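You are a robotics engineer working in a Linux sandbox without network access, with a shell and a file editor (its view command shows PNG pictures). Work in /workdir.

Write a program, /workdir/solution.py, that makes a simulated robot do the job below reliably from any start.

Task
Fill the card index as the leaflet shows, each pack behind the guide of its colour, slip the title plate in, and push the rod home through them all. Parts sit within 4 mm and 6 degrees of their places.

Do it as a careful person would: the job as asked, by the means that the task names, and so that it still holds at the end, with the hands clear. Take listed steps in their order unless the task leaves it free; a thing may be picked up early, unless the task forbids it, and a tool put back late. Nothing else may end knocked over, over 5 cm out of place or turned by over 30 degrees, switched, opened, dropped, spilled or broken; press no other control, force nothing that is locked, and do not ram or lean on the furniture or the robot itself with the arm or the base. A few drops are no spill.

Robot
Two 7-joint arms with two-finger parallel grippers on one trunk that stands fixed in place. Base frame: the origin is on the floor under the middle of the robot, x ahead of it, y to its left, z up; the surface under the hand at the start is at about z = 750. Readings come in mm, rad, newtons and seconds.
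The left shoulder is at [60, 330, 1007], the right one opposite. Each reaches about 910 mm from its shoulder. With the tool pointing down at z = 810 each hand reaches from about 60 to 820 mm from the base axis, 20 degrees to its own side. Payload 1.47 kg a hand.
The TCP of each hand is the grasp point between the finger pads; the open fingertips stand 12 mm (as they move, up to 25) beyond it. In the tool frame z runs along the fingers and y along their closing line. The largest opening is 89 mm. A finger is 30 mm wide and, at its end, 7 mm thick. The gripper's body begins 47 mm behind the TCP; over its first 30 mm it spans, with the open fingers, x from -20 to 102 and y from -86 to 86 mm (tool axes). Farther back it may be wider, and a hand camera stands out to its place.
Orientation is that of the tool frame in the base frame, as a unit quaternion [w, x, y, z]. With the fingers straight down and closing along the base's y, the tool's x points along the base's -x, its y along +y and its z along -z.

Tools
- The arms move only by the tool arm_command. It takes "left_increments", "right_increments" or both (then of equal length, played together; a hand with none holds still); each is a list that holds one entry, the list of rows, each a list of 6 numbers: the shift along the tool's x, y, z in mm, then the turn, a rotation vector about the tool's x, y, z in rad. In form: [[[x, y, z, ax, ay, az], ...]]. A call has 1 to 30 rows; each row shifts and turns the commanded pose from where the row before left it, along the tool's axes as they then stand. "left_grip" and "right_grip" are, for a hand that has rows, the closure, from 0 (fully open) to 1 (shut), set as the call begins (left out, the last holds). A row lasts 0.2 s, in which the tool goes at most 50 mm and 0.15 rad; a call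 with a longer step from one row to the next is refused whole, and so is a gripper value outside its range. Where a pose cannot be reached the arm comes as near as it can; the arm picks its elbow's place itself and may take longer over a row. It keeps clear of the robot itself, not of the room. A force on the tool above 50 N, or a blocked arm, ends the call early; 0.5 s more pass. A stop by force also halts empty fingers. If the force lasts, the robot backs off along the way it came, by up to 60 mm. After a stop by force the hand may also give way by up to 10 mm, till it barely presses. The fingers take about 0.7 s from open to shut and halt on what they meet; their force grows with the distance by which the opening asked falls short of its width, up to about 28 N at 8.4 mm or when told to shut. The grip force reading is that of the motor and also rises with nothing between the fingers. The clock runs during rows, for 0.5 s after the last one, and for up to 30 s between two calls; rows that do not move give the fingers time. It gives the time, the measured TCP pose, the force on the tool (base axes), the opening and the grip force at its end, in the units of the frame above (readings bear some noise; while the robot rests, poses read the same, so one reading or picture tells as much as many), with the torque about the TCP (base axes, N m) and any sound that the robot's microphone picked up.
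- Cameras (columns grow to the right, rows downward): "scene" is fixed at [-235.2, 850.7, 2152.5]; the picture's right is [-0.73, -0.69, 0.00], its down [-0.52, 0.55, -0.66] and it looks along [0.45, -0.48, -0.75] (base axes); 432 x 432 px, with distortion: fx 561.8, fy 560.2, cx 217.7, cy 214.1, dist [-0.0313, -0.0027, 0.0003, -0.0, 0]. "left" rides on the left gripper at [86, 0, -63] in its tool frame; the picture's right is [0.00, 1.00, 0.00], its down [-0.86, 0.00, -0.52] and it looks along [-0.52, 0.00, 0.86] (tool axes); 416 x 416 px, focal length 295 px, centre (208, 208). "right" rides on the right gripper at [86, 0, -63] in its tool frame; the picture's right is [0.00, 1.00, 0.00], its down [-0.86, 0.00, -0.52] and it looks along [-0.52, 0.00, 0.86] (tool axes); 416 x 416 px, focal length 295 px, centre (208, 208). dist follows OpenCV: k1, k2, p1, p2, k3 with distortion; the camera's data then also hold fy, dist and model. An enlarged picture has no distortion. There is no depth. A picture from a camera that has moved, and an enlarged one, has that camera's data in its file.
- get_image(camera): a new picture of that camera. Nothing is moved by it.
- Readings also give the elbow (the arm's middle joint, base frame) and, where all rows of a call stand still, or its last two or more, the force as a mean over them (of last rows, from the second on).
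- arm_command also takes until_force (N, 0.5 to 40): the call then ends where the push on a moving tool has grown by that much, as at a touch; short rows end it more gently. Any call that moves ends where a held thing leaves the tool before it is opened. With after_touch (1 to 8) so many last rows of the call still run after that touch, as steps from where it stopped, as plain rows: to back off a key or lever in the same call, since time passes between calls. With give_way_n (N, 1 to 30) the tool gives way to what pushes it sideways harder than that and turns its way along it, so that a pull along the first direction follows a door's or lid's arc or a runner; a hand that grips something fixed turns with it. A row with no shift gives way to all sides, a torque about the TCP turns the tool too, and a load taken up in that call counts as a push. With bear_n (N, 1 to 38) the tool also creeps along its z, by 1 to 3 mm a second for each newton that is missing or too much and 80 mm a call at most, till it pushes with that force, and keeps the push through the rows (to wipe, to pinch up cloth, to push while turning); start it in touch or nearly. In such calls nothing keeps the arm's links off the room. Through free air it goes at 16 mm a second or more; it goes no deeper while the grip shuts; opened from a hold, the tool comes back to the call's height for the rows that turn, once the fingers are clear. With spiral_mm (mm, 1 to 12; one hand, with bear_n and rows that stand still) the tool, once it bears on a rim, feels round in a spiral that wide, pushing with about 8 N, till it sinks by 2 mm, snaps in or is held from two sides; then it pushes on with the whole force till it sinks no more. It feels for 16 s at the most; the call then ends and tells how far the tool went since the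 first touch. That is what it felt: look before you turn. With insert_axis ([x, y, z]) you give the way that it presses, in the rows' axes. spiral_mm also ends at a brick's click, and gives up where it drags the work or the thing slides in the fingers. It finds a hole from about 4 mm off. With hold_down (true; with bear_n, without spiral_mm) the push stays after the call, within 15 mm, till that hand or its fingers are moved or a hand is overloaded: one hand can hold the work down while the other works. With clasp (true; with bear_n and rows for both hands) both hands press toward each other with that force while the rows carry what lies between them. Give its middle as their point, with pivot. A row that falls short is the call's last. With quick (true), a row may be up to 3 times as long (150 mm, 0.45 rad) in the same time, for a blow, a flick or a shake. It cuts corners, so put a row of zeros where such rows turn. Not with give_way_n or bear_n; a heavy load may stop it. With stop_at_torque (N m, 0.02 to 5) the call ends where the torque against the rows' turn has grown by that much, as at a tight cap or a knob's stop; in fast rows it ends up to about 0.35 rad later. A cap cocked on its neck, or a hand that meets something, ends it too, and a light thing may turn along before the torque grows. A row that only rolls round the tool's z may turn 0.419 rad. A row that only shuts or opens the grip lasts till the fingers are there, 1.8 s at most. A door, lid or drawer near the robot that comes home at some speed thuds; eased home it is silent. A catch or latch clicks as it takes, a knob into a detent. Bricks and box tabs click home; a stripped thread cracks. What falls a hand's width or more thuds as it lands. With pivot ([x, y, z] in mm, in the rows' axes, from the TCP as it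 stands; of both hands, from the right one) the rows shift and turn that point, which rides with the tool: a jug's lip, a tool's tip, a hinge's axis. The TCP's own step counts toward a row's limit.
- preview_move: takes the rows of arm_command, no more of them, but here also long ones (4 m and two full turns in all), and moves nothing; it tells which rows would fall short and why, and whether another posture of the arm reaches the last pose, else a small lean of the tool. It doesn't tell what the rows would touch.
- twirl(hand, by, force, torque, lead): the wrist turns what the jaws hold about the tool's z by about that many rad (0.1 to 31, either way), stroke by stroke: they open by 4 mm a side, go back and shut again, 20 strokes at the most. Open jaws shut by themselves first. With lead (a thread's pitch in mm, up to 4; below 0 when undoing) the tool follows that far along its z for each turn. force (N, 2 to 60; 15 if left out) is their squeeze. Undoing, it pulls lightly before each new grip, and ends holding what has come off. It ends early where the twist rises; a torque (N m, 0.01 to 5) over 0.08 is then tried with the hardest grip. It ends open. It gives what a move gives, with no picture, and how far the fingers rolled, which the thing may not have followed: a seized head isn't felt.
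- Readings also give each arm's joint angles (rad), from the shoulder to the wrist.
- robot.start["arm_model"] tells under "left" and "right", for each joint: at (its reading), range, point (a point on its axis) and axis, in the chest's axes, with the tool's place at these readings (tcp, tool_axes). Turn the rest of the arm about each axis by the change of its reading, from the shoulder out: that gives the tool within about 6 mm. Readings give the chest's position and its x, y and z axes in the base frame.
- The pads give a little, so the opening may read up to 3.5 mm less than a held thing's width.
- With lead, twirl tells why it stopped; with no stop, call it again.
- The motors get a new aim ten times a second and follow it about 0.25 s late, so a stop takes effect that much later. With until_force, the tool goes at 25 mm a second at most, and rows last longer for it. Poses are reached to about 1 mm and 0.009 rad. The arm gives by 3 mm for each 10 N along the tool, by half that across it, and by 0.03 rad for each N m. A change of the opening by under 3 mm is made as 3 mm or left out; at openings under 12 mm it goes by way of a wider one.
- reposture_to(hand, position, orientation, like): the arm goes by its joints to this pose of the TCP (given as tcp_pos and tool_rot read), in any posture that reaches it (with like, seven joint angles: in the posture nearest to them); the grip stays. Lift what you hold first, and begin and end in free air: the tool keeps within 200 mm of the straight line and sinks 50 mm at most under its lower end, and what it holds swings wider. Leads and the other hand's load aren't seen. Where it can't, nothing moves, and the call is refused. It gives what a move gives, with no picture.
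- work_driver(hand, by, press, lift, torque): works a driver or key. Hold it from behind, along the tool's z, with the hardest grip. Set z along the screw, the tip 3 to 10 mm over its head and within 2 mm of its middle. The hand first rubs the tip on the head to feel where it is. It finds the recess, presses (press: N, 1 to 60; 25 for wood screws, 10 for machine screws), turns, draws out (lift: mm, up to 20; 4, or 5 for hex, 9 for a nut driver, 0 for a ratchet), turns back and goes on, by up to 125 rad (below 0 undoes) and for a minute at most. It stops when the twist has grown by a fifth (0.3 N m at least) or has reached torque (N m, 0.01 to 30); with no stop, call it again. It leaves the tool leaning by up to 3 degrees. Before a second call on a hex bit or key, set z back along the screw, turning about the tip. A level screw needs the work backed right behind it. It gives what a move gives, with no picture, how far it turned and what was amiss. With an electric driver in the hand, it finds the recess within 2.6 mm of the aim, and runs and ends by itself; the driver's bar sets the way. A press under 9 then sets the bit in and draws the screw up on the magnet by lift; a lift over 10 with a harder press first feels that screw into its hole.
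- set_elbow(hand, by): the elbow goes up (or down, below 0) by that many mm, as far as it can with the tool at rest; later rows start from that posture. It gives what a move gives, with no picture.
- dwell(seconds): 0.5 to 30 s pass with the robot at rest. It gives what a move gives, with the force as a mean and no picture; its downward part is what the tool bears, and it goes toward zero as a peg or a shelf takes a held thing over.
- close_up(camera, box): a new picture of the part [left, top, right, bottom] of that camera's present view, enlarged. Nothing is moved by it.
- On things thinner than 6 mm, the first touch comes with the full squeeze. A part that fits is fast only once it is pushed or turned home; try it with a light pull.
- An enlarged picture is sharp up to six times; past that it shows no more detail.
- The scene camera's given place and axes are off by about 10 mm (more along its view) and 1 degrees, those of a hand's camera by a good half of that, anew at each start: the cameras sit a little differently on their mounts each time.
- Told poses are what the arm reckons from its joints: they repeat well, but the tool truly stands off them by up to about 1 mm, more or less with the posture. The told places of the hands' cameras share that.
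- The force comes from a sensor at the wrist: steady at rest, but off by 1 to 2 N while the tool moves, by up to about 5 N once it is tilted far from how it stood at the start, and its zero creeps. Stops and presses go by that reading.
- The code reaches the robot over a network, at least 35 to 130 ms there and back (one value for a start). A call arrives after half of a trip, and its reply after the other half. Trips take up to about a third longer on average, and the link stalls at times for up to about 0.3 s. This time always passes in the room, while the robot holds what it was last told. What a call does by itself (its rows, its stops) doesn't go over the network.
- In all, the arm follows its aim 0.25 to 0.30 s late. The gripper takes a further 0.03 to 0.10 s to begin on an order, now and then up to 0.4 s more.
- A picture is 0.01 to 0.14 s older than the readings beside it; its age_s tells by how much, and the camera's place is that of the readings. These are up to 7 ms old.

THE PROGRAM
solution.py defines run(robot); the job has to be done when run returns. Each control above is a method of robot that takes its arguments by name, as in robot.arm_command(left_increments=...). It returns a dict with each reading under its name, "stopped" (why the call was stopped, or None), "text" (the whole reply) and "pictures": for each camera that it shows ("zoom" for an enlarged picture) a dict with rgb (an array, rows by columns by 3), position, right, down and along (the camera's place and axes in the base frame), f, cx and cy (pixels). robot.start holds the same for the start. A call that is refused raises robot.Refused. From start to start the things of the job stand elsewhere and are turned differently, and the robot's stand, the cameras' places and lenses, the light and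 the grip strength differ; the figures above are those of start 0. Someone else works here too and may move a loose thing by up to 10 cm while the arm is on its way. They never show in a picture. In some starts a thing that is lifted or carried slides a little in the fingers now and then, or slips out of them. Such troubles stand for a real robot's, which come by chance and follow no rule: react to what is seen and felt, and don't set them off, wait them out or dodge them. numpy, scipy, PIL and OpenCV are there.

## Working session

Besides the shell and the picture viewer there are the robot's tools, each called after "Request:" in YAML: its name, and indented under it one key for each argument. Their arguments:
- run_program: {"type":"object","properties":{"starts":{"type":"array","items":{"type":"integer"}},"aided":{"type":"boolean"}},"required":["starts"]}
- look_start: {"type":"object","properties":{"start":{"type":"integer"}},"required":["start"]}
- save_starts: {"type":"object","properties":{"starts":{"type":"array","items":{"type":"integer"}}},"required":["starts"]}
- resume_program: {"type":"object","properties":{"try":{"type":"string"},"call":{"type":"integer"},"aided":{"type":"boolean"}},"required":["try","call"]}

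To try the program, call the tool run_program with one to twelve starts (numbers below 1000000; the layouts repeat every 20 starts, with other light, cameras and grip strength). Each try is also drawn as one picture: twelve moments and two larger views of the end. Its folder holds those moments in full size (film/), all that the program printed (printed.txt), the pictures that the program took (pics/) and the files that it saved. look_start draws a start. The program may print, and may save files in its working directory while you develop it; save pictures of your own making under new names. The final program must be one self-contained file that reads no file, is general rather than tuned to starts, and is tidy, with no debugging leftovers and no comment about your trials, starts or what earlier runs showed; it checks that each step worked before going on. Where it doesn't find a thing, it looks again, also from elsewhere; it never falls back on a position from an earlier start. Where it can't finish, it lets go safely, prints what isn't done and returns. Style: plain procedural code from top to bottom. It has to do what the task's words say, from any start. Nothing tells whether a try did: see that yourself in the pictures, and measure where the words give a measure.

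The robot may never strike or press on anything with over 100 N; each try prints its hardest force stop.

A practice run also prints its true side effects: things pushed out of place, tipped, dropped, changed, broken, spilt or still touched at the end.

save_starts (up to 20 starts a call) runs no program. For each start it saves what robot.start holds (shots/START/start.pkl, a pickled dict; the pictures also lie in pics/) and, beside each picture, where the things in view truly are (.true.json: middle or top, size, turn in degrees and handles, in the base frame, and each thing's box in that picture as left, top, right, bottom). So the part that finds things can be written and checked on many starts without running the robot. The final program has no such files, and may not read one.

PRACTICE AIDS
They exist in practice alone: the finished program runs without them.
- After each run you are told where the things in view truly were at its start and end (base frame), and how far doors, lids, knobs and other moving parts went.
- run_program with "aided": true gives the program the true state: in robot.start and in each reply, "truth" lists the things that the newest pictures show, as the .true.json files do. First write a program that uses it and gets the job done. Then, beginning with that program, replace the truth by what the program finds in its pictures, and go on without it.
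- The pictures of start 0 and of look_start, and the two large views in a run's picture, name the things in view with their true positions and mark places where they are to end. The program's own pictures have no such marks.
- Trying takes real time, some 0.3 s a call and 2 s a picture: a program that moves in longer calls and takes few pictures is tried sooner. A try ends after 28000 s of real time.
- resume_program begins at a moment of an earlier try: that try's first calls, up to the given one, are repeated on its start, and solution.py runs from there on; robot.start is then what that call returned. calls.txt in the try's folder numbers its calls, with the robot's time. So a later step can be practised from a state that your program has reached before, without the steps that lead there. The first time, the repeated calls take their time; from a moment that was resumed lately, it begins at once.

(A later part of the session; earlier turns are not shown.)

```bash
cd /workdir && cat src/c_fit.py src/e_things.py
```

```text
# ---------------------------------------------------------------- fitting shapes to pictures

def shades(logs):
    """Brightness, red over blue, and green over both."""
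    r, g, b = np.moveaxis(logs, 2, 0)
    return np.dstack([(r + g + b) / 3, r - b, g - (r + b) / 2])


def view_of(picture, eye):
    """A picture taken from the camera pose `eye`: `tones` serve for edges, `colours` are against the table's."""
    rgb = np.asarray(picture['rgb'], np.float32)
    smooth = cv2.GaussianBlur(rgb, (0, 0), 0.5)
    colours = shades(np.log(smooth + 4))
    colours -= np.median(colours[colours[..., 0] >= np.percentile(colours[..., 0], 60)], axis=0)
    return SimpleNamespace(rgb=rgb, tones=shades(np.log(smooth + 20)) * np.float32([1, 0.7, 0.8]), colours=colours,
                           eye=eye, f=picture['f'], hands=[], centre=np.array([picture['cx'], picture['cy']]) - 0.5)


def project(view, points):
    """Pixels of these points, and which of them lie in the picture."""
    local = apply(inverse(view.eye), points)
    pixels = view.f * local[..., :2] / np.maximum(local[..., 2:], 1) + view.centre
    rows, columns = view.rgb.shape[:2]
    return pixels, (local[..., 2] > 20) & ((pixels > 3) & (pixels < (columns - 4, rows - 4))).all(-1)


def sample(image, pixels):
    return cv2.remap(image, pixels.astype(np.float32), None, cv2.INTER_LINEAR,
                     borderMode=cv2.BORDER_REPLICATE)


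def unhidden(view, points, solids):
    """Which points the camera sees past the solids, each a pair of shape and pose."""
    seen = project(view, points)[1]
    for shape, T in list(solids) + view.hands:
        starts = apply(inverse(T), points[seen])[:, None]
        rays = apply(inverse(T), view.eye[:3, 3]) - starts + 1e-9
        a, b = (shape.blocks[:, 0] + 0.1 - starts) / rays, (shape.blocks[:, 1] - 0.1 - starts) / rays
        enter, leave = np.minimum(a, b).max(2), np.maximum(a, b).min(2)
        seen[seen] = ~((enter < leave) & (leave > 0) & (enter < 1)).any(1)
    return seen


def trace(view, shape, T, others):
    """The visible edge points: pixels, normals, and how a nudge of the shape moves them across."""
    points, along, radius = shape.edges[:, :3], shape.edges[:, 3:6], shape.edges[:, 6:]
    rays = points - apply(inverse(T), view.eye[:3, 3])
    across = np.cross(along, rays / np.linalg.norm(rays, axis=1, keepdims=True))
    slant = np.linalg.norm(across, axis=1, keepdims=True) + 1e-9
    points = points + radius * across / slant
    keep = unhidden(view, apply(T, points), [(shape, T), *others]) & (slant[:, 0] > 0.2)
    points, across = points[keep], (across / slant)[keep]
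    to_eye = inverse(view.eye) @ T
    planes = across @ to_eye[:3, :3].T
    flat = np.linalg.norm(planes[:, :2], axis=1, keepdims=True)
    scale = view.f / apply(to_eye, points)[:, 2:] / flat
    return (project(view, apply(T, points))[0], planes[:, :2] / flat,
            scale * np.c_[across, np.cross(points, across)])


def edge_peaks(view, pixels, normals, offsets):
    """Strength (0 to 1) and exact offset of the picture's edges along each normal."""
    line = pixels[:, None] + offsets[:, None] * normals[:, None]
    sideways = normals[:, None, ::-1] * (1, -1)
    profile = sum(sample(view.tones, line + k * sideways) for k in (-1.4, 0, 1.4)) / 3
    slope = np.linalg.norm(gaussian_filter1d(profile, 1.1, axis=1, order=1), axis=2) * 2
    before, after = np.roll(slope, 1, 1), np.roll(slope, -1, 1)
    peak = (slope > before) & (slope >= after)
    peak[:, [0, -1]] = False
    exact = offsets + 0.25 * (before - after) / np.minimum(before + after - 2 * slope, -1e-9) * peak
    return peak * slope ** 2 / (slope ** 2 + 0.025 ** 2), exact


def measure_edges(views, shape, T, others, reach):
    offsets = np.arange(-reach, reach + 0.1, 0.5)
    found = []
    for view in views:
        pixels, normals, gains = trace(view, shape, T, others)
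        if len(pixels):
            found.append((gains, *edge_peaks(view, pixels, normals, offsets)))
    return [np.vstack(column) for column in zip(*found)]


def search(views, shape, T, others, slack):
    """The nudge, within the slack, that lays the most model edges on picture edges."""
    reach = 60
    found = measure_edges(views, shape, T, others, reach)
    if not found:
        return np.zeros(6)
    random = np.random.default_rng(0)
    chosen = random.permutation(len(found[0]))[:400]
    gains, peaks = found[0][chosen], found[1][chosen]
    first = np.arange(len(gains)) * peaks.shape[1] + 2 * reach
    stiffness = gains.T @ gains / len(gains)
    steps = np.vstack([np.zeros(6), random.normal(size=(2500, 6)) * slack * 1.2])
    widest = np.clip(np.sqrt(np.diag(stiffness) @ slack ** 2) / 3, 1.0, 4.0)
    for width in np.geomspace(widest, 0.7, 7):
        near = np.minimum(gaussian_filter1d(peaks, 2 * width, axis=1) * 5 * width, 1)
        near -= 0.6 * gaussian_filter1d(near, 6 * width, axis=1)
        cells = first + np.clip(np.rint(2 * steps @ gains.T), -2 * reach, 2 * reach).astype(int)
        score = near.ravel()[cells].mean(1) - 0.004 * ((steps / slack) ** 2).sum(1)
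        best = steps[np.argsort(-score)[:50]]
        scatter = np.linalg.inv(stiffness / (0.6 * width) ** 2 + np.diag(4 / slack ** 2))
        tries = random.multivariate_normal(np.zeros(6), scatter, (20, 50)) * random.random((20, 50, 1)) * 1.5
        steps = np.vstack([best, (best + tries).reshape(-1, 6)])
    return steps[0]


def fit(views, shape, guess, slack, others=()):
    """The shape's pose in these views, near the guess, and the share of its edges that is seen there."""
    T = nudged(guess, search(views, shape, guess, others, slack))
    share = 0.0
    for width in (1.5, 1.0, 0.7, 0.6):
        found = measure_edges(views, shape, T, others, 5)
        if not found or len(found[0]) < 12:
            return guess, 0.0
        gains, peaks, offsets = found
        step, moved = np.zeros(6), between(guess, T)
        for _ in range(4):
            match = peaks * np.exp(-0.5 * ((offsets - (gains @ step)[:, None]) / width) ** 2)
            best = np.arange(len(gains)), match.argmax(1)
            weighted = gains.T * match[best]
            step = np.linalg.solve(weighted @ gains + np.diag(2 / slack ** 2),
                                   weighted @ offsets[best] - 2 * moved / slack ** 2)
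        T, share = nudged(T, step), match[best].mean()
    return T, share


# ---------------------------------------------------------------- finding shapes anywhere on the table

PAINTS = {'wood': (-0.7, 0.55, 0), 'brass': (-0.7, 1.0, 0.28), 'black': (-1.6, -0.05, 0), 'red': (-0.9, 1.05, -0.27),
          'orange': (-0.9, 0.95, 0.05), 'green': (-0.9, 0, 0.3), 'pink': (-0.9, 0.33, -0.24),
          'blue': (-0.9, -0.47, 0), 'yellow': (-0.9, 0.85, 0.27), 'grey': (-0.9, 0.03, 0),
          'table': (-0.4, 0, 0)}
TABLE = 750.0
CELL = 3.0
GRID = np.dstack(np.meshgrid(np.arange(150, 1000, CELL), np.arange(-650, 700, CELL), indexing='ij'))


def likeness(colours, paint):
    return np.exp(-0.5 * (((colours - PAINTS[paint]) / (0.8, 0.27, 0.1)) ** 2).sum(-1))


def painted(views, shape, T, paint, others=()):
    """How well (0 to 1) the pictures show this paint where the shape would be."""
    points, samples = apply(T, core(shape, 400)), [[0.0]]
    for view in views:
        pixels = project(view, points[unhidden(view, points, others)])[0]
        if len(pixels):
            samples.append(likeness(sample(view.colours, pixels[None])[0], paint))
    return np.concatenate(samples).mean()


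def ground_plan(views, height, paint=None):
    """A level plane at this height: its likeness to the paint, or else its edges, each as its doubled angle."""
    points = np.dstack([GRID, np.full(GRID.shape[:2], height)])
    total, count = 0, 0
    for view in views:
        pixels = project(view, points)[0]
        seen = unhidden(view, points.reshape(-1, 3), ()).reshape(GRID.shape[:2])
        if paint:
            plan = likeness(sample(view.colours, pixels), paint)
        else:
            flat = sample(cv2.GaussianBlur(view.tones, (0, 0), 0.6), pixels)
            edges = ((cv2.Sobel(flat, -1, 0, 1) + 1j * cv2.Sobel(flat, -1, 1, 0)) ** 2).sum(2)
            plan = edges / (abs(edges) + 0.3 ** 2)
        total, count = total + seen * plan, count + seen
    return (total / np.maximum(count, min(len(views), 1.5))).astype(np.complex64)


def sweep(views, shape, paint, others):
    """The likeliest poses of a shape on a free part of the table, by its level edges and its paint, if any."""
    sky = SimpleNamespace(eye=pose((0, 0, 5000), turn(X, 180)), f=1.0, centre=50, rgb=np.zeros((100, 100)), hands=[])
    edges = shape.edges[(shape.edges[:, 5] == 0) & (shape.edges[:, 2] > 3)]
    edges = edges[unhidden(sky, edges[:, :3] + 0.3 * Z, [(shape, pose())])]
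    edges = edges[np.random.default_rng(0).permutation(len(edges))[:120]]
    inner = core(shape, len(edges) // 4 if paint else 0)
    margin = int(np.linalg.norm(bounds(shape), axis=1).max() / CELL) + 5
    levels = {z: np.pad(ground_plan(views, TABLE + z), margin) for z in set(edges[:, 2].round())}
    plans = [levels[z] for z in edges[:, 2].round()]
    if paint:
        plans += [np.pad(ground_plan(views, TABLE + inner[:, 2].mean(), paint), margin)] * len(inner)
    rows, columns = GRID.shape[:2]
    yaws = np.arange(-180.0, 180, 3)
    scores = np.zeros((len(yaws), rows, columns), np.float32)
    for score, yaw in zip(scores, yaws):
        cells = np.rint(np.vstack([edges[:, :3], inner]) @ turn(Z, yaw).T / CELL).astype(int) + margin
        normals = np.exp(-2j * (np.arctan2(edges[:, 4], edges[:, 3]) + np.radians(yaw + 90)))
        for plan, (i, j, _), weight in zip(plans, cells, np.complex64([*normals, *[1.5] * len(inner)])):
            score += (plan[i:i + rows, j:j + columns] * weight).real
    ground = np.c_[GRID.reshape(-1, 2), np.full(rows * columns, TABLE + 4)]
    for other, T in others:
        scores[:, inside(bounds(other)[None], apply(inverse(T), ground)).reshape(rows, columns)] = 0
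    poses = []
    for _ in range(6):
        k, i, j = np.unravel_index(scores.argmax(), scores.shape)
        poses.append(pose((*GRID[i, j], TABLE), turn(Z, yaws[k])))
        scores[abs(wrap(yaws - yaws[k])) < 15, max(i - 5, 0):i + 6, max(j - 5, 0):j + 6] = 0
    return poses


# ---------------------------------------------------------------- the things of the job

FINGERTIP = 24.0
CARRY = 120.0
ROD_WIDTH = 4.9
COLOURS = ('orange', 'green', 'pink', 'blue', 'yellow', 'grey')  # as in the leaflet, from the back to the front
TABS = (37.5, 22.5, 7.5, -7.5, -22.5, -37.5)
PACK_GRIPS = (0, 3.5, -11.5, -26.5, 26.5, 11.5)  # clear of the tab behind


def thing(name, shape, paint, base=None, local=None, **more):
    """`local` is its pose on its `base`: a stand, the case, an arm, or None for the room."""
    return SimpleNamespace(name=name, shape=shape, paint=paint, base=base, local=local, fallen=False, tries=0,
                           haunts=[], bad_grips=[], **more)


def card(name, shape, paint, base, local, seat, grip_x, lowest, leans=(0,)):
    """A part that is held by its faces at the top; `lowest` is how far down the fingertips may go in the case."""
    _, thickness, height = np.ptp(bounds(shape), axis=0)
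    grips = [pose((grip_x, 0, height - 11), pointing(180, lean)) @ pose(-FINGERTIP * Z) for lean in leans]
    return thing(name, shape, paint, base, local, seat=pose(seat), grips=grips, thickness=thickness, lowest=lowest,
                 rim=76.0 if shape is PLATE else 51.6)


table = SimpleNamespace(edge=None)
case = thing('case', CASE, 'wood')
rack = thing('rack', RACK, None)
sorter = thing('sorter', SORTER, None)
cradle = thing('cradle', CRADLE, 'wood')
rod = thing('rod', ROD, 'brass', cradle, pose((0, -7, 20)))
stop = card('back stop', STOP, 'black', None, None, (0, 193.6, 8), 0, 60.5, leans=(-18, -30, -42))
plate = card('title plate', PLATE, 'red', sorter, SORTER_SLOTS[6], (0, -1.7, 49), 0, 89.5)
packs = [card(f'{colour} pack', PACK, colour, rack, RACK_SLOTS[k], (0, 173.8 - 28 * k, 8), grip_x, 88 if k else 80)
         for k, (colour, grip_x) in enumerate(zip(COLOURS, PACK_GRIPS))]
guides = [card(f'{colour} guide', guide_shape(tab), colour, sorter, SORTER_SLOTS[k], (0, 159.8 - 28 * k, 8), tab, 89.5)
          for k, (colour, tab) in enumerate(zip(COLOURS, TABS))]
CARDS = [stop, *[part for pair in zip(packs, guides) for part in pair], plate]
THINGS = [case, rack, sorter, cradle, rod, *CARDS]


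def where(item):
    """A thing's pose in the room, or None if it has not been found."""
    if item.base is None:
        return item.local
    base = item.base.tool if in_hand(item) else where(item.base)
    return None if base is None else base @ item.local


def put(item, T, base=None):
    item.base, item.local = base, pose()
    item.local = T if base is None else inverse(where(item)) @ T


def lose(item):
    """Notes that a thing is no longer where it was thought to be."""
    item.last = where(item)
    item.base, item.local, item.fallen = None, None, True


def in_hand(item):
    return item.base is LEFT or item.base is RIGHT


def riders(item):
    return [part for part in THINGS if part.base is item]


def loaded(item):
    return joined((item.shape, pose()), *[(part.shape, part.local) for part in riders(item)])


def found_things():
    return [item for item in THINGS if where(item) is not None]


def scenery(*but):
    """Everything else that has been found, as solids that may hide an edge."""
    return [(item.shape, where(item)) for item in found_things() if not any(item is other for other in but)]


def corners(item):
    low, high = bounds(item.shape)
    return apply(where(item), [np.where(pick, high, low) for pick in np.ndindex(2, 2, 2)])


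def upright(T, about=(0, 0, 0)):
    """The pose stood upright about one of its points."""
    axes = turn(Z, yaw_of(T))
    return pose(apply(T, about) - axes @ about, axes)


def holds(arm, width):
    return abs(arm.opening - width) < 1.5 + 0.03 * width


def grasp(arm, item, goal, grip, distance, width):
    """Comes at a thing along the fingers from this distance, shuts the jaws on it and checks their opening.

    At a thing that lies flat the fingers bear on the table and shut gently, or they would ride up over its edges."""
    opening, before = arm.opening, goal @ pose(-distance * Z)
    on_table = goal[2, 2] < -0.98 and goal[2, 3] - fingertip(width) < TABLE + 1.5
    settle(arm, before, FINGERTIP * Z)
    if glide(arm, goal, pace=3, until_force=4) and not (on_table and apart(arm.tool, goal)[0] < 3):
        move(arm, before, pace=8)
        raise Trouble(f'the fingers met something at the {item.name}')
    if on_table:
        play(arm, [[0, 0, 2, 0, 0, 0]] * 3)
        arm.aim = arm.aim @ pose(6 * Z)
    set_jaws(arm, width - 6 if on_table else 0)
    if not holds(arm, width):
        set_jaws(arm, opening)
        move(arm, before, pace=8)
        raise Trouble(f'the fingers missed the {item.name}')
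    item.base, item.local, item.arm = arm, inverse(grip), arm
    item.haunts.append(goal @ item.local)


def way_down(item):
    """The shift that sets a held thing down on a free part of the table, or else straight down."""
    arm, others = item.base, scenery(item)
    foot = np.r_[corners(item).mean(0)[:2], corners(item)[:, 2].min()]
    ways = [(table.edge + x, y, TABLE) - foot for x, y in product(range(90, 300, 40), range(-400, 401, 50))]
    ways.sort(key=lambda way: np.linalg.norm(way) / 20 - min(gap(item.shape, shifted(where(item), way), others), 70))
    return next((way for way in ways if in_reach(arm, shifted(arm.aim, way + CARRY * Z))), (TABLE - foot[2]) * Z)


def let_go(arm):
    """Sets down what the hand holds, and opens it."""
    for item in riders(arm):
        if arm.opening > 1:
            way, start = way_down(item), arm.aim
            glide(arm, shifted(start, max(way[2] + CARRY, 0) * Z), shifted(start, way + CARRY * Z), pace=20)
            glide(arm, shifted(start, way), pace=5, until_force=8)
        set_jaws(arm, min(arm.opening + 15, 89))
        put(item, where(item))
    rise(arm)
```

```bash
cd /workdir && cat src/d_arms.py src/f1_survey.py
```

```text
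# ---------------------------------------------------------------- the arms

STILL = [0.0] * 6
MOUNT = pose((86.1, 0, -63), turn(Y, -31.13) @ turn(Z, 90))
LEFT = SimpleNamespace(name='left', side=1)
RIGHT = SimpleNamespace(name='right', side=-1)


class Trouble(Exception):
    """A step that did not work."""


def connect(robot):
    chest = pose(robot.start['chest position'], np.array(robot.start['chest axes']).T)
    for arm, other in ((LEFT, RIGHT), (RIGHT, LEFT)):
        model = robot.start['arm_model'][arm.name]
        axes = np.array(model['axis']) @ chest[:3, :3].T
        arm.robot, arm.other, arm.mount = robot, other, MOUNT
        arm.zero, arm.range = np.array(model['at']), np.array(model['range'])
        arm.points = apply(chest, model['point'])
        arm.axes = axes / np.linalg.norm(axes, axis=1, keepdims=True)
        arm.tool_at_zero = chest @ pose(model['tcp'], np.array(model['tool_axes']).T)
    read(robot.start)
    LEFT.aim, RIGHT.aim = LEFT.tool, RIGHT.tool


def read(reply):
    """Notes a reply's readings and tells why its call was stopped, if it was."""
    for arm in (LEFT, RIGHT):
        if arm.name + '_tcp_pos' in reply:
            axes = Rotation.from_quat(reply[arm.name + '_tool_rot'], scalar_first=True).as_matrix()
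            arm.tool = pose(reply[arm.name + '_tcp_pos'], axes)
            arm.force = np.array(reply[arm.name + '_ft_force'], float)
            arm.opening = reply[arm.name + '_grip_width']
            arm.joints = np.array(reply[arm.name + '_joint angles'])
    return reply['stopped']


def pointing(heading, lean=0.0):
    """Tool axes with the camera facing this way; a lean tips the fingers toward where it faces."""
    return turn(Z, heading) @ turn(Y, 180 - lean)


def linkage(arm, joints):
    """The tool's pose at these joint angles, and a point and the axis of each joint."""
    T, points, axes = np.eye(4), [], []
    turns = Rotation.from_rotvec(arm.axes * (joints - arm.zero)[:, None]).as_matrix()
    for point, axis, R in zip(arm.points, arm.axes, turns):
        points.append(apply(T, point))
        axes.append(T[:3, :3] @ axis)
        T = T @ pose(point - R @ point, R)
    return T @ arm.tool_at_zero, np.array(points), np.array(axes)


def solve_joints(arm, goal, twist):
    """Joint angles that reach the goal with this twist of the upper arm, and the elbow's place."""
    joints, free = np.array([0.5, 0, twist, 1.5, 0, 1.3, 0]), [0, 1, 3, 4, 5, 6]
    for _ in range(50):
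        T, points, axes = linkage(arm, joints)
        miss = np.r_[(goal - T)[:3, 3] / 300, Rotation.from_matrix(goal[:3, :3] @ T[:3, :3].T).as_rotvec()]
        if abs(miss).max() < 1e-3:
            return joints, points[3]
        gains = np.c_[np.cross(axes, T[:3, 3] - points) / 300, axes][free].T
        step = gains.T @ np.linalg.solve(gains @ gains.T + 1e-3 * np.eye(6), miss)
        joints[free] += step * min(1, 0.4 / abs(step).max())
        joints[6] = np.radians(wrap(np.degrees(joints[6])))
        joints[:6] = np.clip(joints[:6], arm.range[:6, 0] + 0.05, arm.range[:6, 1] - 0.05)
    return None, None


def posture(arm, goal):
    """Joint angles for the goal that keep the elbow tucked in and the wrist off its stop, or None."""
    for twist in (0, 0.3, 0.6):
        joints, elbow = solve_joints(arm, goal, twist)
        if joints is None:
            return None
        if arm.side * (elbow[1] - arm.points[0, 1]) < 70 and abs(joints[6]) < arm.range[6, 1] - 0.15:
            return joints
    return None


def in_reach(arm, *goals):
    return all(posture(arm, goal) is not None for goal in goals)


def can_follow(arm, goals):
    """Whether the arm can go through these poses without a change of posture."""
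    before = None
    for goal in goals:
        joints = posture(arm, goal)
        if joints is None or (before is not None and abs(joints - before).max() > 1.5):
            return False
        before = joints
    return True


def drawn_in(arm, goal, outward=X):
    """The goal, or if it is at the end of the arm's reach, a place a little short of it."""
    for back in range(0, 100, 20):
        if in_reach(arm, shifted(goal, (15 - back) * outward)):
            break
    return shifted(goal, -back * outward)


def rows_between(start, goal, pace):
    """Rows for a straight move, at `pace` mm a row with turns to match."""
    rotation = between(start, goal)[3:]
    shift = (goal - start)[:3, 3]
    count = int(max(np.linalg.norm(shift) / pace, np.linalg.norm(rotation) / min(0.14, pace / 200))) + 1
    axes = start[:3, :3] @ Rotation.from_rotvec(np.outer(np.arange(count), rotation / count)).as_matrix()
    return [np.r_[R.T @ shift / count, rotation / count].tolist() for R in axes]


def play(arm, rows, **options):
    for first in range(0, len(rows), 30):
        stopped = read(arm.robot.arm_command(**{arm.name + '_increments': [rows[first:first + 30]]}, **options))
        if stopped:
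            arm.aim = arm.tool
            return stopped
    return None


def glide(arm, *goals, pace=40, **options):
    """Moves straight through the goals; tells why it stopped short, if it did.

    Rows add to the commanded pose, `arm.aim`, which the measured one only roughly follows."""
    rows = [row for start, goal in zip((arm.aim, *goals), goals) for row in rows_between(start, goal, pace)]
    stopped = play(arm, rows + [STILL], **options)
    precise = not stopped and apart(arm.aim, goals[-1])[0] < 60 and apart(arm.tool, goals[-1])[0] < 1.5
    arm.aim = nudged(goals[-1], 0.3 * between(goals[-1], arm.tool)) if precise else arm.tool
    return stopped or ('out of reach' if apart(arm.tool, goals[-1])[0] > 6 else None)


def move(arm, *goals, pace=40):
    """A move through free air."""
    stopped = glide(arm, *goals, pace=pace)
    if stopped:
        raise Trouble(f'the {arm.name} hand did not get there ({stopped})')


def settle(arm, goal, tip=(0, 0, 0)):
    """Comes down to the goal, and again if the tool's point `tip` is off: the joints ignore tiny steps."""
    move(arm, goal, pace=15)
    for _ in range(3):
        if np.linalg.norm((apply(arm.tool, tip) - apply(goal, tip))[:2]) < 0.55:
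            return
        move(arm, shifted(goal, 6 * Z), goal, pace=4)


def reposture(arm, goal, joints):
    """Goes by the joints to the goal, in a posture like the one given; tells whether there was a way."""
    quaternion = Rotation.from_matrix(goal[:3, :3]).as_quat(scalar_first=True)
    try:
        stopped = read(arm.robot.reposture_to(hand=arm.name, position=goal[:3, 3].tolist(),
                                              orientation=quaternion.tolist(), like=joints.tolist()))
    except arm.robot.Refused:
        return False
    arm.aim = arm.tool
    if stopped:
        raise Trouble(f'the {arm.name} arm was stopped ({stopped})')
    return True


def swing(arm, goal):
    """A wide move to a place high over the table: in stages if the hand holds something or there is no direct way."""
    rise(arm)
    joints = posture(arm, goal)
    if joints is None:
        raise Trouble(f'out of the {arm.name} arm\'s reach')
    if riders(arm) or not reposture(arm, goal, joints):
        lowest = min(arm.tool[2, 3], goal[2, 3])
        for stage in np.linspace(arm.joints, joints, int(abs(joints - arm.joints).max()) + 2)[1:-1]:
            T = linkage(arm, stage)[0]
            reposture(arm, shifted(T, max(lowest - T[2, 3], 0) * Z), stage)
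        if not reposture(arm, goal, joints):
            raise Trouble(f'the {arm.name} arm finds no way')


def rise(arm):
    if arm.tool[2, 3] < 990:
        high = shifted(arm.aim, (1000 - arm.aim[2, 3]) * Z)
        if glide(arm, high, pace=25) and arm.tool[2, 3] < 990:
            move(arm, drawn_in(arm, high), pace=25)


def set_jaws(arm, opening):
    play(arm, [STILL] * 2, **{arm.name + '_grip': float(np.clip(1 - (opening + 1) / 90, 0, 1)) if opening else 1.0})


def look(arm, at=None):
    """A picture from this hand: the whole view, or enlarged to just hold the points `at`."""
    read(arm.robot.dwell(seconds=0.5))
    eye = arm.tool @ arm.mount
    lens = arm.robot.start['pictures'][arm.name]
    size = len(lens['rgb'])
    side = size
    if at is not None:
        local = apply(inverse(eye), at)
        pixels = np.clip(lens['f'] * local[:, :2] / np.maximum(local[:, 2:], 1) + (lens['cx'], lens['cy']), 0, size)
        side = np.clip(np.ptp(pixels, axis=0).max() + 30, size / 4, size)
    if side > 0.9 * size:
        picture = arm.robot.get_image(camera=arm.name)['pictures'][arm.name]
    else:
        corner = np.clip((pixels.min(0) + pixels.max(0) - side) / 2, 0, size - side)
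        box = np.r_[corner, corner + side].round().tolist()
        picture = arm.robot.close_up(camera=arm.name, box=box)['pictures']['zoom']
    view = view_of(picture, eye)
    view.arm, view.tool = arm, arm.tool
    view.hands = [(hand_shape(hand.opening, 2.5, whole=hand is not arm), hand.tool) for hand in (LEFT, RIGHT)]
    return view


# ---------------------------------------------------------------- looking over the table

def rest(arm):
    """Takes a hand high over its own side of the table, well away from the case."""
    across = 0 if where(case) is None else arm.side * apply(where(case), (0, 107, 0))[1]
    place = (450, arm.side * np.clip(across + 330, 290, 460), 1100)
    if riders(arm):
        rise(arm)
        move(arm, pose(place, arm.aim[:3, :3]))
    else:
        swing(arm, pose(place, pointing(180, -10)))


def aimed(arm, target, axes, distance):
    """The tool pose from which this hand's camera looks at the target."""
    return pose(target - apply(pose(axes=axes) @ arm.mount, distance * Z), axes)


def overview(ahead=490):
    """Pictures of the whole table from the hands that are free."""
    views = []
    for arm in sorted((RIGHT, LEFT), key=lambda arm: arm.tool[0, 3], reverse=True):
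        rest(arm)
    for arm in (RIGHT, LEFT):
        if not riders(arm):
            for y in (370, 110):
                glide(arm, pose((ahead, y * arm.side, 1180), pointing(180, -35)))
                views.append(look(arm))
            rest(arm)
    return views


def best_match(item, views, slack):
    """The likeliest pose on the table for a thing with all that it carries, and its merit (0 if unlikely)."""
    shape = loaded(item)
    middle = pose(bounds(item.shape).mean(0))
    half_turn = middle @ pose(axes=turn(Z, 180)) @ inverse(middle)
    mark = plate if plate.base is item else rod if rod.base is item else item
    guesses = sweep(views, shape, item.paint, scenery(item, *riders(item)))
    options = []
    for guess in guesses + [T @ half_turn for T in guesses[:3]]:
        if (item is rack or item is stop) and abs(yaw_of(guess)) > 90:
            guess = guess @ half_turn
        T, share = fit(views, shape, guess, slack)
        tint = painted(views, mark.shape, T if mark is item else T @ mark.local, mark.paint) if mark.paint else 1
        options.append((T, share * np.sqrt(tint) * (share > 0.42 and tint > 0.12)))
    return max(options, key=lambda option: option[1])


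def locate(item, views=None):
    """Finds a thing in these views, or else in new ones from here and there."""
    for ahead in (490, 400, 560):
        views = views or overview(ahead)
        if LEFT.mount is MOUNT:
            options = [best_match(item, [view for view in views if view.arm is arm], spread(5, 5, 5, 0.6, 0.6, 2))
                       for arm in (LEFT, RIGHT)]
        else:
            options = [best_match(item, views, spread(4, 4, 1, 0.2, 0.2, 2))]
        T, merit = max(options, key=lambda option: option[1])
        if merit > 0:
            put(item, pose((*T[:2, 3], TABLE), turn(Z, yaw_of(T))))
            return views
        views = None
    raise Trouble(f'the {item.name} is nowhere to be seen')


def circle(arm, target, distance, at=None):
    """Views of a place from all round, keeping off the robot's trunk and the sides of the room."""
    views, target = [], np.r_[np.clip(target[:2], (400, -330), (750, 330)), TABLE + 40]
    rest(arm.other)
    for heading in 180 - 30 * arm.side + np.array([-105, -35, 35, 105]):
        goals = [aimed(arm, target, turn(Y, -tilt) @ pointing(heading), distance) for tilt in (20, 32, 44)]
        goals = [goal for goal in goals if in_reach(arm, goal)]
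        if goals:
            swing(arm, goals[0])
            views.append(look(arm, at))
    return views


def calibrate(arm):
    """Finds how the camera really sits on the hand, from views of the case."""
    middle = pose((0, 107, 40))
    tools, sightings = [], []
    for view in circle(arm, (case.local @ middle)[:3, 3], 310):
        T, share = fit([view], CASE, case.local, spread(7, 7, 7, 1, 1, 2))
        if share > 0.55:
            tools.append(view.tool)
            sightings.append(inverse(view.eye) @ T @ middle)
    if len(tools) < 3:
        raise Trouble(f'the {arm.name} camera could not be checked against the case')

    def misfit(x):
        T = nudged(case.local, (x[6], x[7], 0, 0, 0, x[8])) @ middle
        return np.ravel([between(T, tool @ nudged(MOUNT, x[:6]) @ seen) / spread(0.3, 0.3, 0.4, 0.2, 0.2, 0.1)
                         for tool, seen in zip(tools, sightings)])

    x = least_squares(misfit, np.zeros(9), loss='soft_l1', x_scale='jac').x
    arm.mount = nudged(MOUNT, x[:6])
    case.local = nudged(case.local, (x[6], x[7], 0, 0, 0, x[8]))


def sort_out(parts, views):
    """Tells by their colours which part stands in which slot of a stand."""
    slots = [(part.local, where(part), scenery(part)) for part in parts]
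    match = np.array([[painted(views, part.shape, T, part.paint, others) for _, T, others in slots] for part in parts])
    rows, columns = linear_sum_assignment(np.log(match + 0.01), maximize=True)
    if match[rows, columns].min() < 0.08:
        raise Trouble('the colours cannot be told apart')
    for part, column in zip(parts, columns):
        part.local = slots[column][0]


def table_edge(views):
    """How far ahead the table begins: the plainest line that runs across before the stands."""
    lines = gaussian_filter1d(ground_plan(views, TABLE).real[:, abs(GRID[0, :, 1]) < 400].mean(1), 1.5)
    ahead = GRID[:, 0, 0]
    return ahead[np.argmax(lines * (ahead < min(rack.local[0, 3], sorter.local[0, 3]) - 70))]


def survey():
    """Finds everything on the table and checks both cameras."""
    views = locate(case)
    for arm in (RIGHT, LEFT):
        if arm.mount is MOUNT:
            calibrate(arm)
    for view in views:
        view.eye = view.tool @ view.arm.mount
    for item in (rack, sorter, cradle, stop):
        views = locate(item, views)
    sort_out(packs, views)
    sort_out(guides, views)
    table.edge = table_edge(views)


def track(view):
    """Measures the case anew; if it is gone, finds it and has the step begun again."""
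    T, share = fit([view], CASE, upright(case.local), spread(3, 3, 1, 0.15, 0.15, 1.2), scenery(case))
    if share < 0.48:
        locate(case)
        raise Trouble('the case was not where it had stood')
    case.local = T


def look_on(arm, points):
    """A picture from the hand that only watches, brought in line with the working hand's by the case."""
    view = look(arm, points)
    T, share = fit([view], CASE, case.local, spread(2.5, 2.5, 1.5, 0.3, 0.3, 0.5), scenery(case))
    if share < 0.45:
        locate(case)
        raise Trouble('the case was not where it had stood')
    view.eye = case.local @ inverse(T) @ view.eye
    return view
```

```bash
cd /workdir && cat src/f2_fallen.py src/f3_regrip.py
```

```text
# ---------------------------------------------------------------- finding a part that has fallen

def known_scene(view, others):
    """Pixel by pixel: the depth of the known things, the likeness to their paint, and whether they have an edge."""
    rows, columns = np.indices(view.rgb.shape[:2], np.float32)
    rays = np.array([(columns - view.centre[0]) / view.f, (rows - view.centre[1]) / view.f, np.ones_like(rows)])
    depth = (TABLE - view.eye[2, 3]) / np.minimum(np.tensordot(view.eye[2, :3], rays, 1), -0.01)
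    expected, faces = likeness(view.colours, 'table'), np.zeros_like(rows)
    solids = [(item.shape, where(item), item.paint or 'wood') for item in others]
    for shape, T, paint in solids + [(*hand, 'black') for hand in view.hands]:
        eye, before = inverse(T) @ view.eye, depth.copy()
        steps = 1 / np.tensordot(eye[:3, :3] + 1e-9, rays, 1).astype(np.float32)
        for ends in (shape.blocks - eye[:3, 3]).astype(np.float32):
            a, b = ends[:, :, None, None] * steps
            enter, leave = np.minimum(a, b), np.maximum(a, b).min(0)
            front = enter.max(0)
            hit = (front < leave) & (front > 0) & (front < depth)
            depth[hit], faces[hit] = front[hit], faces.max() + 1 + enter[:, hit].argmax(0)
        expected[depth < before] = likeness(view.colours[depth < before], paint)
    return depth, expected, cv2.morphologyEx(faces, cv2.MORPH_GRADIENT, np.ones((5, 5))) > 0


def clues(view, item):
    """What in a view speaks for this thing: its paint and edges where the known things do not explain them."""
    depth, expected, known_edges = known_scene(view, [other for other in found_things() if other is not item])
    paint = likeness(view.colours, item.paint)
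    edges = ((cv2.Sobel(view.tones, -1, 1, 0) + 1j * cv2.Sobel(view.tones, -1, 0, 1)) ** 2).sum(2)
    edges = edges / (abs(edges) + 0.35 ** 2) * np.where(known_edges, 0.2, 1)
    layers = np.dstack([(paint - expected - 0.03) / (paint + expected + 0.1), edges.real, edges.imag])
    return view, np.pad(depth[1:-1, 1:-1], 1), layers.astype(np.float32)


def read_clues(view, depth, layers, x, y, z):
    """The clues at points in the camera's frame; 0 where they are hidden."""
    column, row = (np.clip(view.f * u / np.maximum(z, 50) + centre + 0.5, 0, len(depth) - 1).astype(int)
                   for u, centre in zip((x, y), view.centre))
    return layers.reshape(-1, 3)[row * len(depth) + column] * (z < depth[row, column] + 3)[..., None]


def hot_spots(evidence, near):
    """The points over the table where the views agree most on unexplained paint."""
    points = np.mgrid[-250:250:4.0, -250:250:4.0, 2:100:4.0].reshape(3, -1).T + (*near[:2], TABLE)
    votes = sum(read_clues(view, depth, cv2.GaussianBlur(layers, (0, 0), 1), *apply(inverse(view.eye), points).T)[:, 0]
                for view, depth, layers in evidence)
    return points[np.argsort(-votes)[:400]]


def appraise(evidence, shape, axes, middles, blur):
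    """How well each of many poses, given by its axes and its middle, explains the clues."""
    size = np.ptp(bounds(shape), axis=0)
    edges = shape.edges[shape.edges[:, 4] == 0] if size[1] < size[0] else shape.edges
    edges = edges[np.linspace(0, len(edges) - 1, 48).astype(int)]
    points = np.float32(np.vstack([edges[:, :3], core(shape, 80, 0)]) - bounds(shape).mean(0))
    scores = 0
    for view, depth, layers in evidence:
        if shape is ROD:
            layers = np.dstack([cv2.dilate(layers[..., 0], np.ones((2 * int(blur) + 1,) * 2)), layers[..., 1:]])
        R, t = np.float32(view.eye[:3, :3].T @ axes), np.float32((middles - view.eye[:3, 3]) @ view.eye[:3, :3])
        x, y, z = np.moveaxis(R @ points.T + t[..., None], 1, 0)
        z = np.maximum(z, 50)
        seen = read_clues(view, depth, cv2.GaussianBlur(layers, (0, 0), blur), x, y, z)
        dx, dy, dz = np.moveaxis(R @ np.float32(edges[:, 3:6].T), 1, 0)
        along = dx - dz * x[:, :48] / z[:, :48] + 1j * (dy - dz * y[:, :48] / z[:, :48])
        lines = -(along ** 2 / (abs(along) + 0.01) * (seen[:, :48, 1] - 1j * seen[:, :48, 2])).real.mean(1)
        facing = abs(np.einsum('nij,ni->nj', R, t / np.linalg.norm(t, axis=1, keepdims=True))) @ (size.min() / size)
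        scores = scores + facing * seen[:, 48:, 0].mean(1) + 0.5 * np.sqrt(blur) * lines
    return scores / len(evidence)


def candidates(evidence, item, near, count=8000):
    """Likely poses of a thing that fell near this place: one search each for lying, standing and leaning."""
    random, middle = np.random.default_rng(item.tries), bounds(item.shape).mean(0)
    seeds, size, poses = hot_spots(evidence, near), np.ptp(bounds(item.shape), axis=0), []
    for tilt, tilts in ((90 * (item is not rod), 2), (0, 10), (45, 90)):
        angles = np.c_[random.uniform(0, 360, count), random.normal(tilt, tilts, count),
                       180 * random.integers(0, 2, count) * (tilt > 0) + random.normal(0, tilts, count)]
        axes = Rotation.from_euler('ZXY', angles, degrees=True).as_matrix()
        middles = random.choice(seeds, count) + np.einsum('nij,nj->ni', axes, middle - core(item.shape, count))
        for blur in np.geomspace(6, 1.2, 14):
            middles[:, 2] = np.clip(middles[:, 2], TABLE - 4 + abs(axes[:, 2]) @ size / 2, TABLE + 130)
            best = np.argsort(-appraise(evidence, item.shape, axes, middles, blur))[:60]
            steps = random.normal(size=(900, 6)) * random.random((900, 1)) * blur
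            steps[:60] = 0
            best = np.tile(best, 15)
            axes = Rotation.from_rotvec(6 * steps[:, 3:] / max(size.max(), 100)).as_matrix() @ axes[best]
            middles = middles[best] + 2.5 * steps[:, :3]
        poses.append(pose(middles[0], axes[0]) @ pose(-middle))
    return poses


def markings(item):
    """The shape with its hole, or the plate with its title, which tell how it is turned."""
    holes = [ring(y, 4.75, 12) for y in item.shape.blocks[0, :, 1]]
    title = [stroke((-22, -1.2, z), (22, -1.2, z)) for z in (18, 22)]
    return shape_of(item.shape.blocks, item.shape.edges, *(title if item is plate else [] if item is rod else holes))


def right_way_round(views, item, T):
    """Of the four ways a thing can fill an outline, the one that the views show, or else the one that it had."""
    middle, options = pose(item.shape.blocks[0].mean(0) * Z), []
    for flip in (np.eye(3), turn(X, 180), turn(Y, 180), turn(Z, 180)):
        flipped = T @ middle @ pose(axes=flip) @ inverse(middle)
        found = measure_edges(views, markings(item), flipped, scenery(item), 2)
        shown = (found[1].max(1) - 0.55).sum() if found else 0
        options.append((shown + np.diag(flipped[:3, :3].T @ item.last[:3, :3]) @ (2, 2, 8), flipped))
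    return max(options, key=lambda option: option[0])[1]


def spot(views, item, near, guesses):
    """The pose of a fallen thing in these views, or None."""
    evidence, middle, options = [clues(view, item) for view in views], bounds(item.shape).mean(0), []
    for guess in guesses + candidates(evidence, item, near):
        T = right_way_round(views, item, fit(views, item.shape, guess, spread(3, 3, 3, 3, 3, 3), scenery(item))[0])
        T, share = fit(views, item.shape, T, spread(2, 2, 2, 2, 2, 2), scenery(item))
        merit = appraise(evidence, item.shape, T[None, :3, :3], apply(T, [middle]), 1.2)[0]
        if share > 0.5 and merit > 0.13 and painted(views, item.shape, T, item.paint, scenery(item)) > 0.1:
            options.append((merit, T))
    return max(options, key=lambda option: option[0])[1] if options else None


def seek(item):
    """Looks for a fallen thing from all round where it was last, then farther off, and then once more closely."""
    for arm in (LEFT, RIGHT):
        rise(arm)
        set_jaws(arm, 89)
    guesses = [item.last, *item.haunts[-1:]] + ([] if item is rod else [case.local @ item.seat])
    for aside in (0 * X, 130 * Y, -130 * Y, -110 * X, 110 * X):
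        near = apply(item.last, bounds(item.shape).mean(0)) + aside
        arm = LEFT if near[1] > 0 else RIGHT
        views = circle(arm, near, 360)
        T = spot(views, item, near, guesses) if views else None
        if T is not None:
            break
    else:
        raise Trouble(f'the {item.name} is nowhere to be seen')
    put(item, T)
    views += circle(arm, corners(item).mean(0), 300, corners(item))
    rest(arm)
    for stand in (case, rack, sorter):
        T, share = fit(views, stand.shape, upright(stand.local), spread(2, 2, 0.3, 0.1, 0.1, 1), scenery(stand))
        if share > 0.5:
            stand.local = T
    T = right_way_round(views, item, item.local)
    put(item, fit(views, item.shape, T, spread(2, 2, 2, 2, 2, 2), scenery(item))[0])


# ---------------------------------------------------------------- taking up a part that has fallen

def rod_grip(y, roll, depth):
    """The tool's pose on the rod, with the fingertips this far past its axis."""
    return pose((0, y, 0), turn(Y, roll) @ pointing(90)) @ pose((depth - FINGERTIP) * Z)


def grips_on(item):
    """The ways to hold a thing, each as the tool's pose on it, the width between the jaws, and how awkward it is."""
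    if item is rod:
        return [(rod_grip(y, roll, depth), ROD_WIDTH, -y / 60 - depth / 4)
                for y, roll, depth in product((-44, -60, -76), range(0, 360, 15), (7, 5, 3))]
    width, thickness, height = np.ptp(item.shape.blocks[0], axis=0)
    grips = [(grip, thickness, 0) for grip in item.grips]
    for share, heading, edge in product((-1.3, -1, -0.5, 0, 0.5, 1, 1.3), (0, 180), (0, 90, 180, 270)):
        along, out = (height, width) if edge % 180 else (width, height)
        middle, x, overhang = pose(height / 2 * Z, turn(Y, edge)), share * (along / 2 - 15), abs(share) > 1
        for lean, depth in product(range(-60, 61, 20), (11, 6)):
            grip = middle @ pose((x, 0, out / 2 - depth), pointing(heading, lean)) @ pose(-FINGERTIP * Z)
            grips.append((grip, thickness, 0.2 + 0.4 * abs(share) + abs(lean) / 100 + (depth < 11) + overhang))
        for lean, depth in product((-25, 0, 25) if out < 80 and not overhang else (), (9.5, min(thickness + 0.5, 7))):
            pinch = pose((x, 0, thickness / 2 - depth), pointing(heading, lean))
            grip = middle @ pose(axes=turn(X, 90 if edge < 180 else -90)) @ pinch @ pose(-fingertip(out) * Z)
            in_the_way = 1 - min(abs(grip[0, 3] - item.grips[0][0, 3]) / 50, 1)
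            grips.append((grip, out, 1.2 - depth / 10 + abs(lean) / 60 + 0.5 * in_the_way))
    return grips


def release_height(part, grip):
    """How high in the case the part's foot is when the fingertips are as low as they may go."""
    tips = apply(grip, [(-15, 0, FINGERTIP), (15, 0, FINGERTIP)])[:, 2].min()
    return max(part.lowest - tips, part.seat[2, 3] + 0.7)


def fileable(part, grip, arm=None):
    """Whether a part that is held like this can be lowered well into its slot; given an arm, also by that arm."""
    height = release_height(part, grip)
    if grip[2, 2] > -0.7 or height > part.rim - 15:
        return False
    low = upright(case.local) @ pose((0, part.seat[1, 3], height)) @ grip
    clear = gap(hand_shape(part.thickness + 9), low, [(loaded(case), upright(case.local))]) > 1
    return clear and (arm is None or in_reach(arm, low, shifted(low, (CARRY - height) * Z)))


def aloft(arm, tool):
    """The tool, turned as it is, high up and drawn in toward the robot."""
    return pose((*(tool[:2, 3] + (400, 100 * arm.side)) / 2, 1050), tool[:3, :3])


def way_in(goal):
    """Tool poses down to a place before the goal, and on along the fingers."""
    start = goal @ pose(-45 * Z)
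    return [shifted(start, up * Z) for up in (80, 50, 25, 0)] + [goal @ pose(-back * Z) for back in (30, 15, 0)]


def plan_pick(item, skews):
    """The way to take up a fallen thing with the fewest changes of hand, or None.

    A skew is a shift and a tilt of the fingers against the thing, which it follows as they shut."""
    T, solids, random, options = where(item), scenery(), np.random.default_rng(item.tries), []
    top = [(SimpleNamespace(blocks=block(table.edge, 2000, -2000, 2000, 0, TABLE - 2)[None]), pose())]
    for (grip, width, awkward), spare, (shift, tilt) in product(grips_on(item), (14, 7), skews):
        skew = pose(FINGERTIP * Z + shift * Y, turn(X, tilt)) @ pose(-FINGERTIP * Z)
        goal, opening = T @ grip @ skew, min(width + spare, 89)
        if goal[2, 2] > 0 or (tilt and (width > 20 or spare < 14)) or gap(hand_shape(opening), goal, top) < 0:
            continue
        if sum((abs(grip - bad)[:3, 2:] < (0.4, 15)).all() for bad in item.bad_grips) > 1:
            continue
        room = gap(hand_shape(opening), goal, solids)
        for arm in [] if room < 1 else [RIGHT] if item is rod else [LEFT, RIGHT]:
            changes = 0 if item is rod or fileable(item, grip) else 2 if grip[2, 2] < -0.35 else 1
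            stance = 1.5 * goal[2, 2] - 0.3 * goal[0, 2] - arm.side * goal[1, 3] / 500 + abs(tilt) / 15
            cost = changes + awkward + stance + 3 / room + 0.2 * item.tries * random.random()
            plan = SimpleNamespace(arm=arm, grip=grip, skew=skew, width=width, opening=opening)
            options.append((cost, changes, plan))
    for _, changes, plan in sorted(options, key=lambda option: option[0]):
        way = way_in(T @ plan.grip @ plan.skew)
        if (all(gap(hand_shape(plan.opening), tool, solids) > 1 for tool in way)
                and gap(hand_shape(plan.width), way[-1], scenery(item)) > -0.5
                and (changes or item is rod or fileable(item, plan.grip, plan.arm))
                and can_follow(plan.arm, [aloft(plan.arm, way[0]), *way[::3], shifted(way[-1], 90 * Z)])):
            return plan
    return None


def laid_flat(part, T):
    """The nearest pose in which the part lies flat on the table."""
    middle = part.shape.blocks[0].mean(0)
    level = Rotation.align_vectors(np.sign(T[2, 1]) * Z, T[:3, 1])[0].as_matrix() @ T[:3, :3]
    return pose((*apply(T, middle)[:2], TABLE + part.thickness / 2), level) @ pose(-middle)


def drags(item):
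    """Free straight ways over the table for a lying thing, to where there is room to take it; the best come first."""
    T, others, middle = where(item), scenery(item), item.shape.blocks[0].mean(0)
    flat = laid_flat(item, T)
    hands = [(hand_shape(width + 7), flat @ grip) for grip, width, _ in grips_on(item)
             if (flat @ grip)[2, 2] < -0.99 and (flat @ grip)[0, 0] < 0]
    tight, options = min(gap(item.shape, T, others), 0) - 2, []
    for angle in range(0, 360, 15):
        for length in range(15, 241, 15):
            way = length * turn(Z, angle) @ X
            inward = apply(flat, middle)[0] + way[0] - table.edge
            if gap(item.shape, shifted(T, way), others) < tight:
                break
            if length >= 30 and 25 < inward < 330 and gap(item.shape, shifted(flat, way), others) > 0:
                room = max(gap(hand, shifted(tool, way), others) for hand, tool in hands)
                options.append((length / 8 - min(room, 25), way))
    return [way for _, way in sorted(options, key=lambda option: option[0])]


def plan_drag(item):
    """The arm, and the poses of its shut fingers at both ends of a drag; or None."""
    T, others = where(item), scenery(item)
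    if item is rod or abs(T[2, 1]) < 0.6:
        return None
    tilts = [np.eye(3), turn(X, 20), turn(X, -20), turn(Y, 20), turn(Y, -20)]
    touches = [pose(apply(T, item.shape.blocks[0].mean(0) + x * X), tilt @ pointing(heading)) @ pose(-FINGERTIP * Z)
               for tilt, x, heading in product(tilts, (0, 12, -12), (180, 90, 270, 135, 225))]
    touches = [tool for tool in touches if gap(hand_shape(0), tool, others) > 3]
    arms = (LEFT, RIGHT) if T[1, 3] > case.local[1, 3] else (RIGHT, LEFT)
    for way, tool in product(drags(item)[:20], touches):
        if all(gap(hand_shape(0), shifted(tool, part * way), others) > 3 for part in np.linspace(1, 0, 8)):
            for arm in arms:
                if can_follow(arm, [aloft(arm, tool), shifted(tool, 130 * Z), tool, shifted(tool, way)]):
                    return arm, tool, shifted(tool, way)
    return None


def drag(item, arm, start, end):
    """Draws a lying thing over the table, with the shut fingers on its face."""
    rest(arm.other)
    swing(arm, aloft(arm, start))
    set_jaws(arm, 0)
    move(arm, shifted(start, 130 * Z), shifted(start, 35 * Z), pace=20)
    lose(item)
    item.bad_grips.clear()
    glide(arm, shifted(start, -5 * Z), pace=3, until_force=2)
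    if arm.tool[2, 3] < start[2, 3] + 15:
        glide(arm, shifted(arm.aim, (end - start)[:3, 3]), pace=4, bear_n=4)
    rise(arm)


def pick_up(item):
    """Takes a fallen thing up as it lies; where there is no room for that, draws it clear first or comes in askew."""
    plan = plan_pick(item, [(0, 0)])
    if plan is None:
        pull = plan_drag(item)
        if pull:
            drag(item, *pull)
            raise Trouble(f'the {item.name} had to be drawn clear')
        plan = plan_pick(item, np.random.default_rng(item.tries).uniform(-1, 1, (14, 2)) * (3, 40))
    if plan is None:
        raise Trouble(f'there is no room to take the {item.name}')
    arm, way = plan.arm, way_in(where(item) @ plan.grip @ plan.skew)
    rest(arm.other)
    swing(arm, aloft(arm, way[0]))
    set_jaws(arm, plan.opening)
    move(arm, way[0], way[3], pace=20)
    T, share = fit([look(arm)], item.shape, where(item), spread(1, 1, 1, 0.5, 0.5, 0.5), scenery(item))
    lose(item)
    if share < 0.35:
        raise Trouble(f'the {item.name} has shifted')
    if item is not rod and max(apart(T, laid_flat(item, T))) < 2.5:
        T = laid_flat(item, T)
    item.bad_grips.append(plan.grip)
    grasp(arm, item, T @ plan.grip @ plan.skew, plan.grip, 16, plan.width)
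    out = Z - T[:3, 1] * T[2, 1] * (item is not rod and abs(T[2, 1]) < 0.5)
    glide(arm, shifted(arm.aim, 25 * out), pace=4)
    set_jaws(arm, 0)
    if not holds(arm, plan.width):
        set_jaws(arm, plan.opening)
        lose(item)
        raise Trouble(f'the {item.name} did not come up')
    move(arm, shifted(arm.aim, 25 * out), shifted(arm.aim, 25 * out + 40 * Z), pace=8)
    item.bad_grips.clear()


def plan_handover(part):
    """A grip for the other hand, fit for filing if there is one, and the part's pose where the two hands meet."""
    giver, held, options = part.base, inverse(part.local), []
    solids = [(hand_shape(giver.opening + 14), held)]
    meetings = [(max(470, table.edge + 110), y, 990) for y in (case.local[1, 3] + 130 * giver.side, 0)]
    for grip, width, awkward in grips_on(part):
        room = gap(hand_shape(width + 14), grip, solids)
        if width == part.thickness and room > 6 and held[:3, 2] @ grip[:3, 2] < 0.35:
            changes = 0 if fileable(part, grip, giver.other) else 6 if grip[2, 2] < -0.35 else 3
            options.append((changes + awkward + 10 / room, grip))
    for (_, grip), meeting in product(sorted(options, key=lambda option: option[0]), meetings):
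        facing = Rotation.align_vectors(-giver.side * Y, (held - grip)[:3, 2])[0].as_matrix()
        places = [pose(meeting, turn(Y, angle) @ facing) @ pose(-bounds(part.shape).mean(0))
                  for angle in range(0, 360, 20)]
        for T in sorted(places, key=lambda T: (T @ (held + grip))[:3, 2] @ (-0.3, 0, 1)):
            if (max((T @ held)[2, 2], (T @ grip)[2, 2]) < 0.1 and in_reach(giver, T @ held)
                    and can_follow(giver.other, [T @ grip @ pose(-110 * Z), T @ grip])):
                return grip, T
    raise Trouble(f'the {part.name} cannot be passed from hand to hand')


def hand_over(part):
    """Passes a part to the other hand, for a better grip."""
    giver, taker = part.base, part.base.other
    grip, T = plan_handover(part)
    rest(taker)
    carry(giver, T @ inverse(part.local))
    swing(taker, where(part) @ grip @ pose(-110 * Z))
    set_jaws(taker, part.thickness + 14)
    for distance, slack in ((100, 3), (40, 1)):
        move(taker, where(part) @ grip @ pose(-distance * Z), pace=15)
        T, share = fit([look(giver), look(taker)], part.shape, where(part), slack * spread(1, 1, 1, 1, 1, 1))
        if share < 0.4:
            move(taker, taker.aim @ pose(-80 * Z))
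            raise Trouble(f'the {part.name} is not seen in the fingers')
        put(part, T, giver)
    grasp(taker, part, T @ grip, grip, 16, part.thickness)
    set_jaws(giver, giver.opening + 14)
    move(giver, giver.aim @ pose(-100 * Z), pace=15)
    rest(giver)


def carry(arm, goal):
    """Takes a held thing high over the table to a pose that may be turned any way."""
    if glide(arm, aloft(arm, arm.aim), pace=20) and arm.opening < 1:
        raise Trouble(f'the {arm.name} hand lost what it held')
    swing(arm, goal)
```

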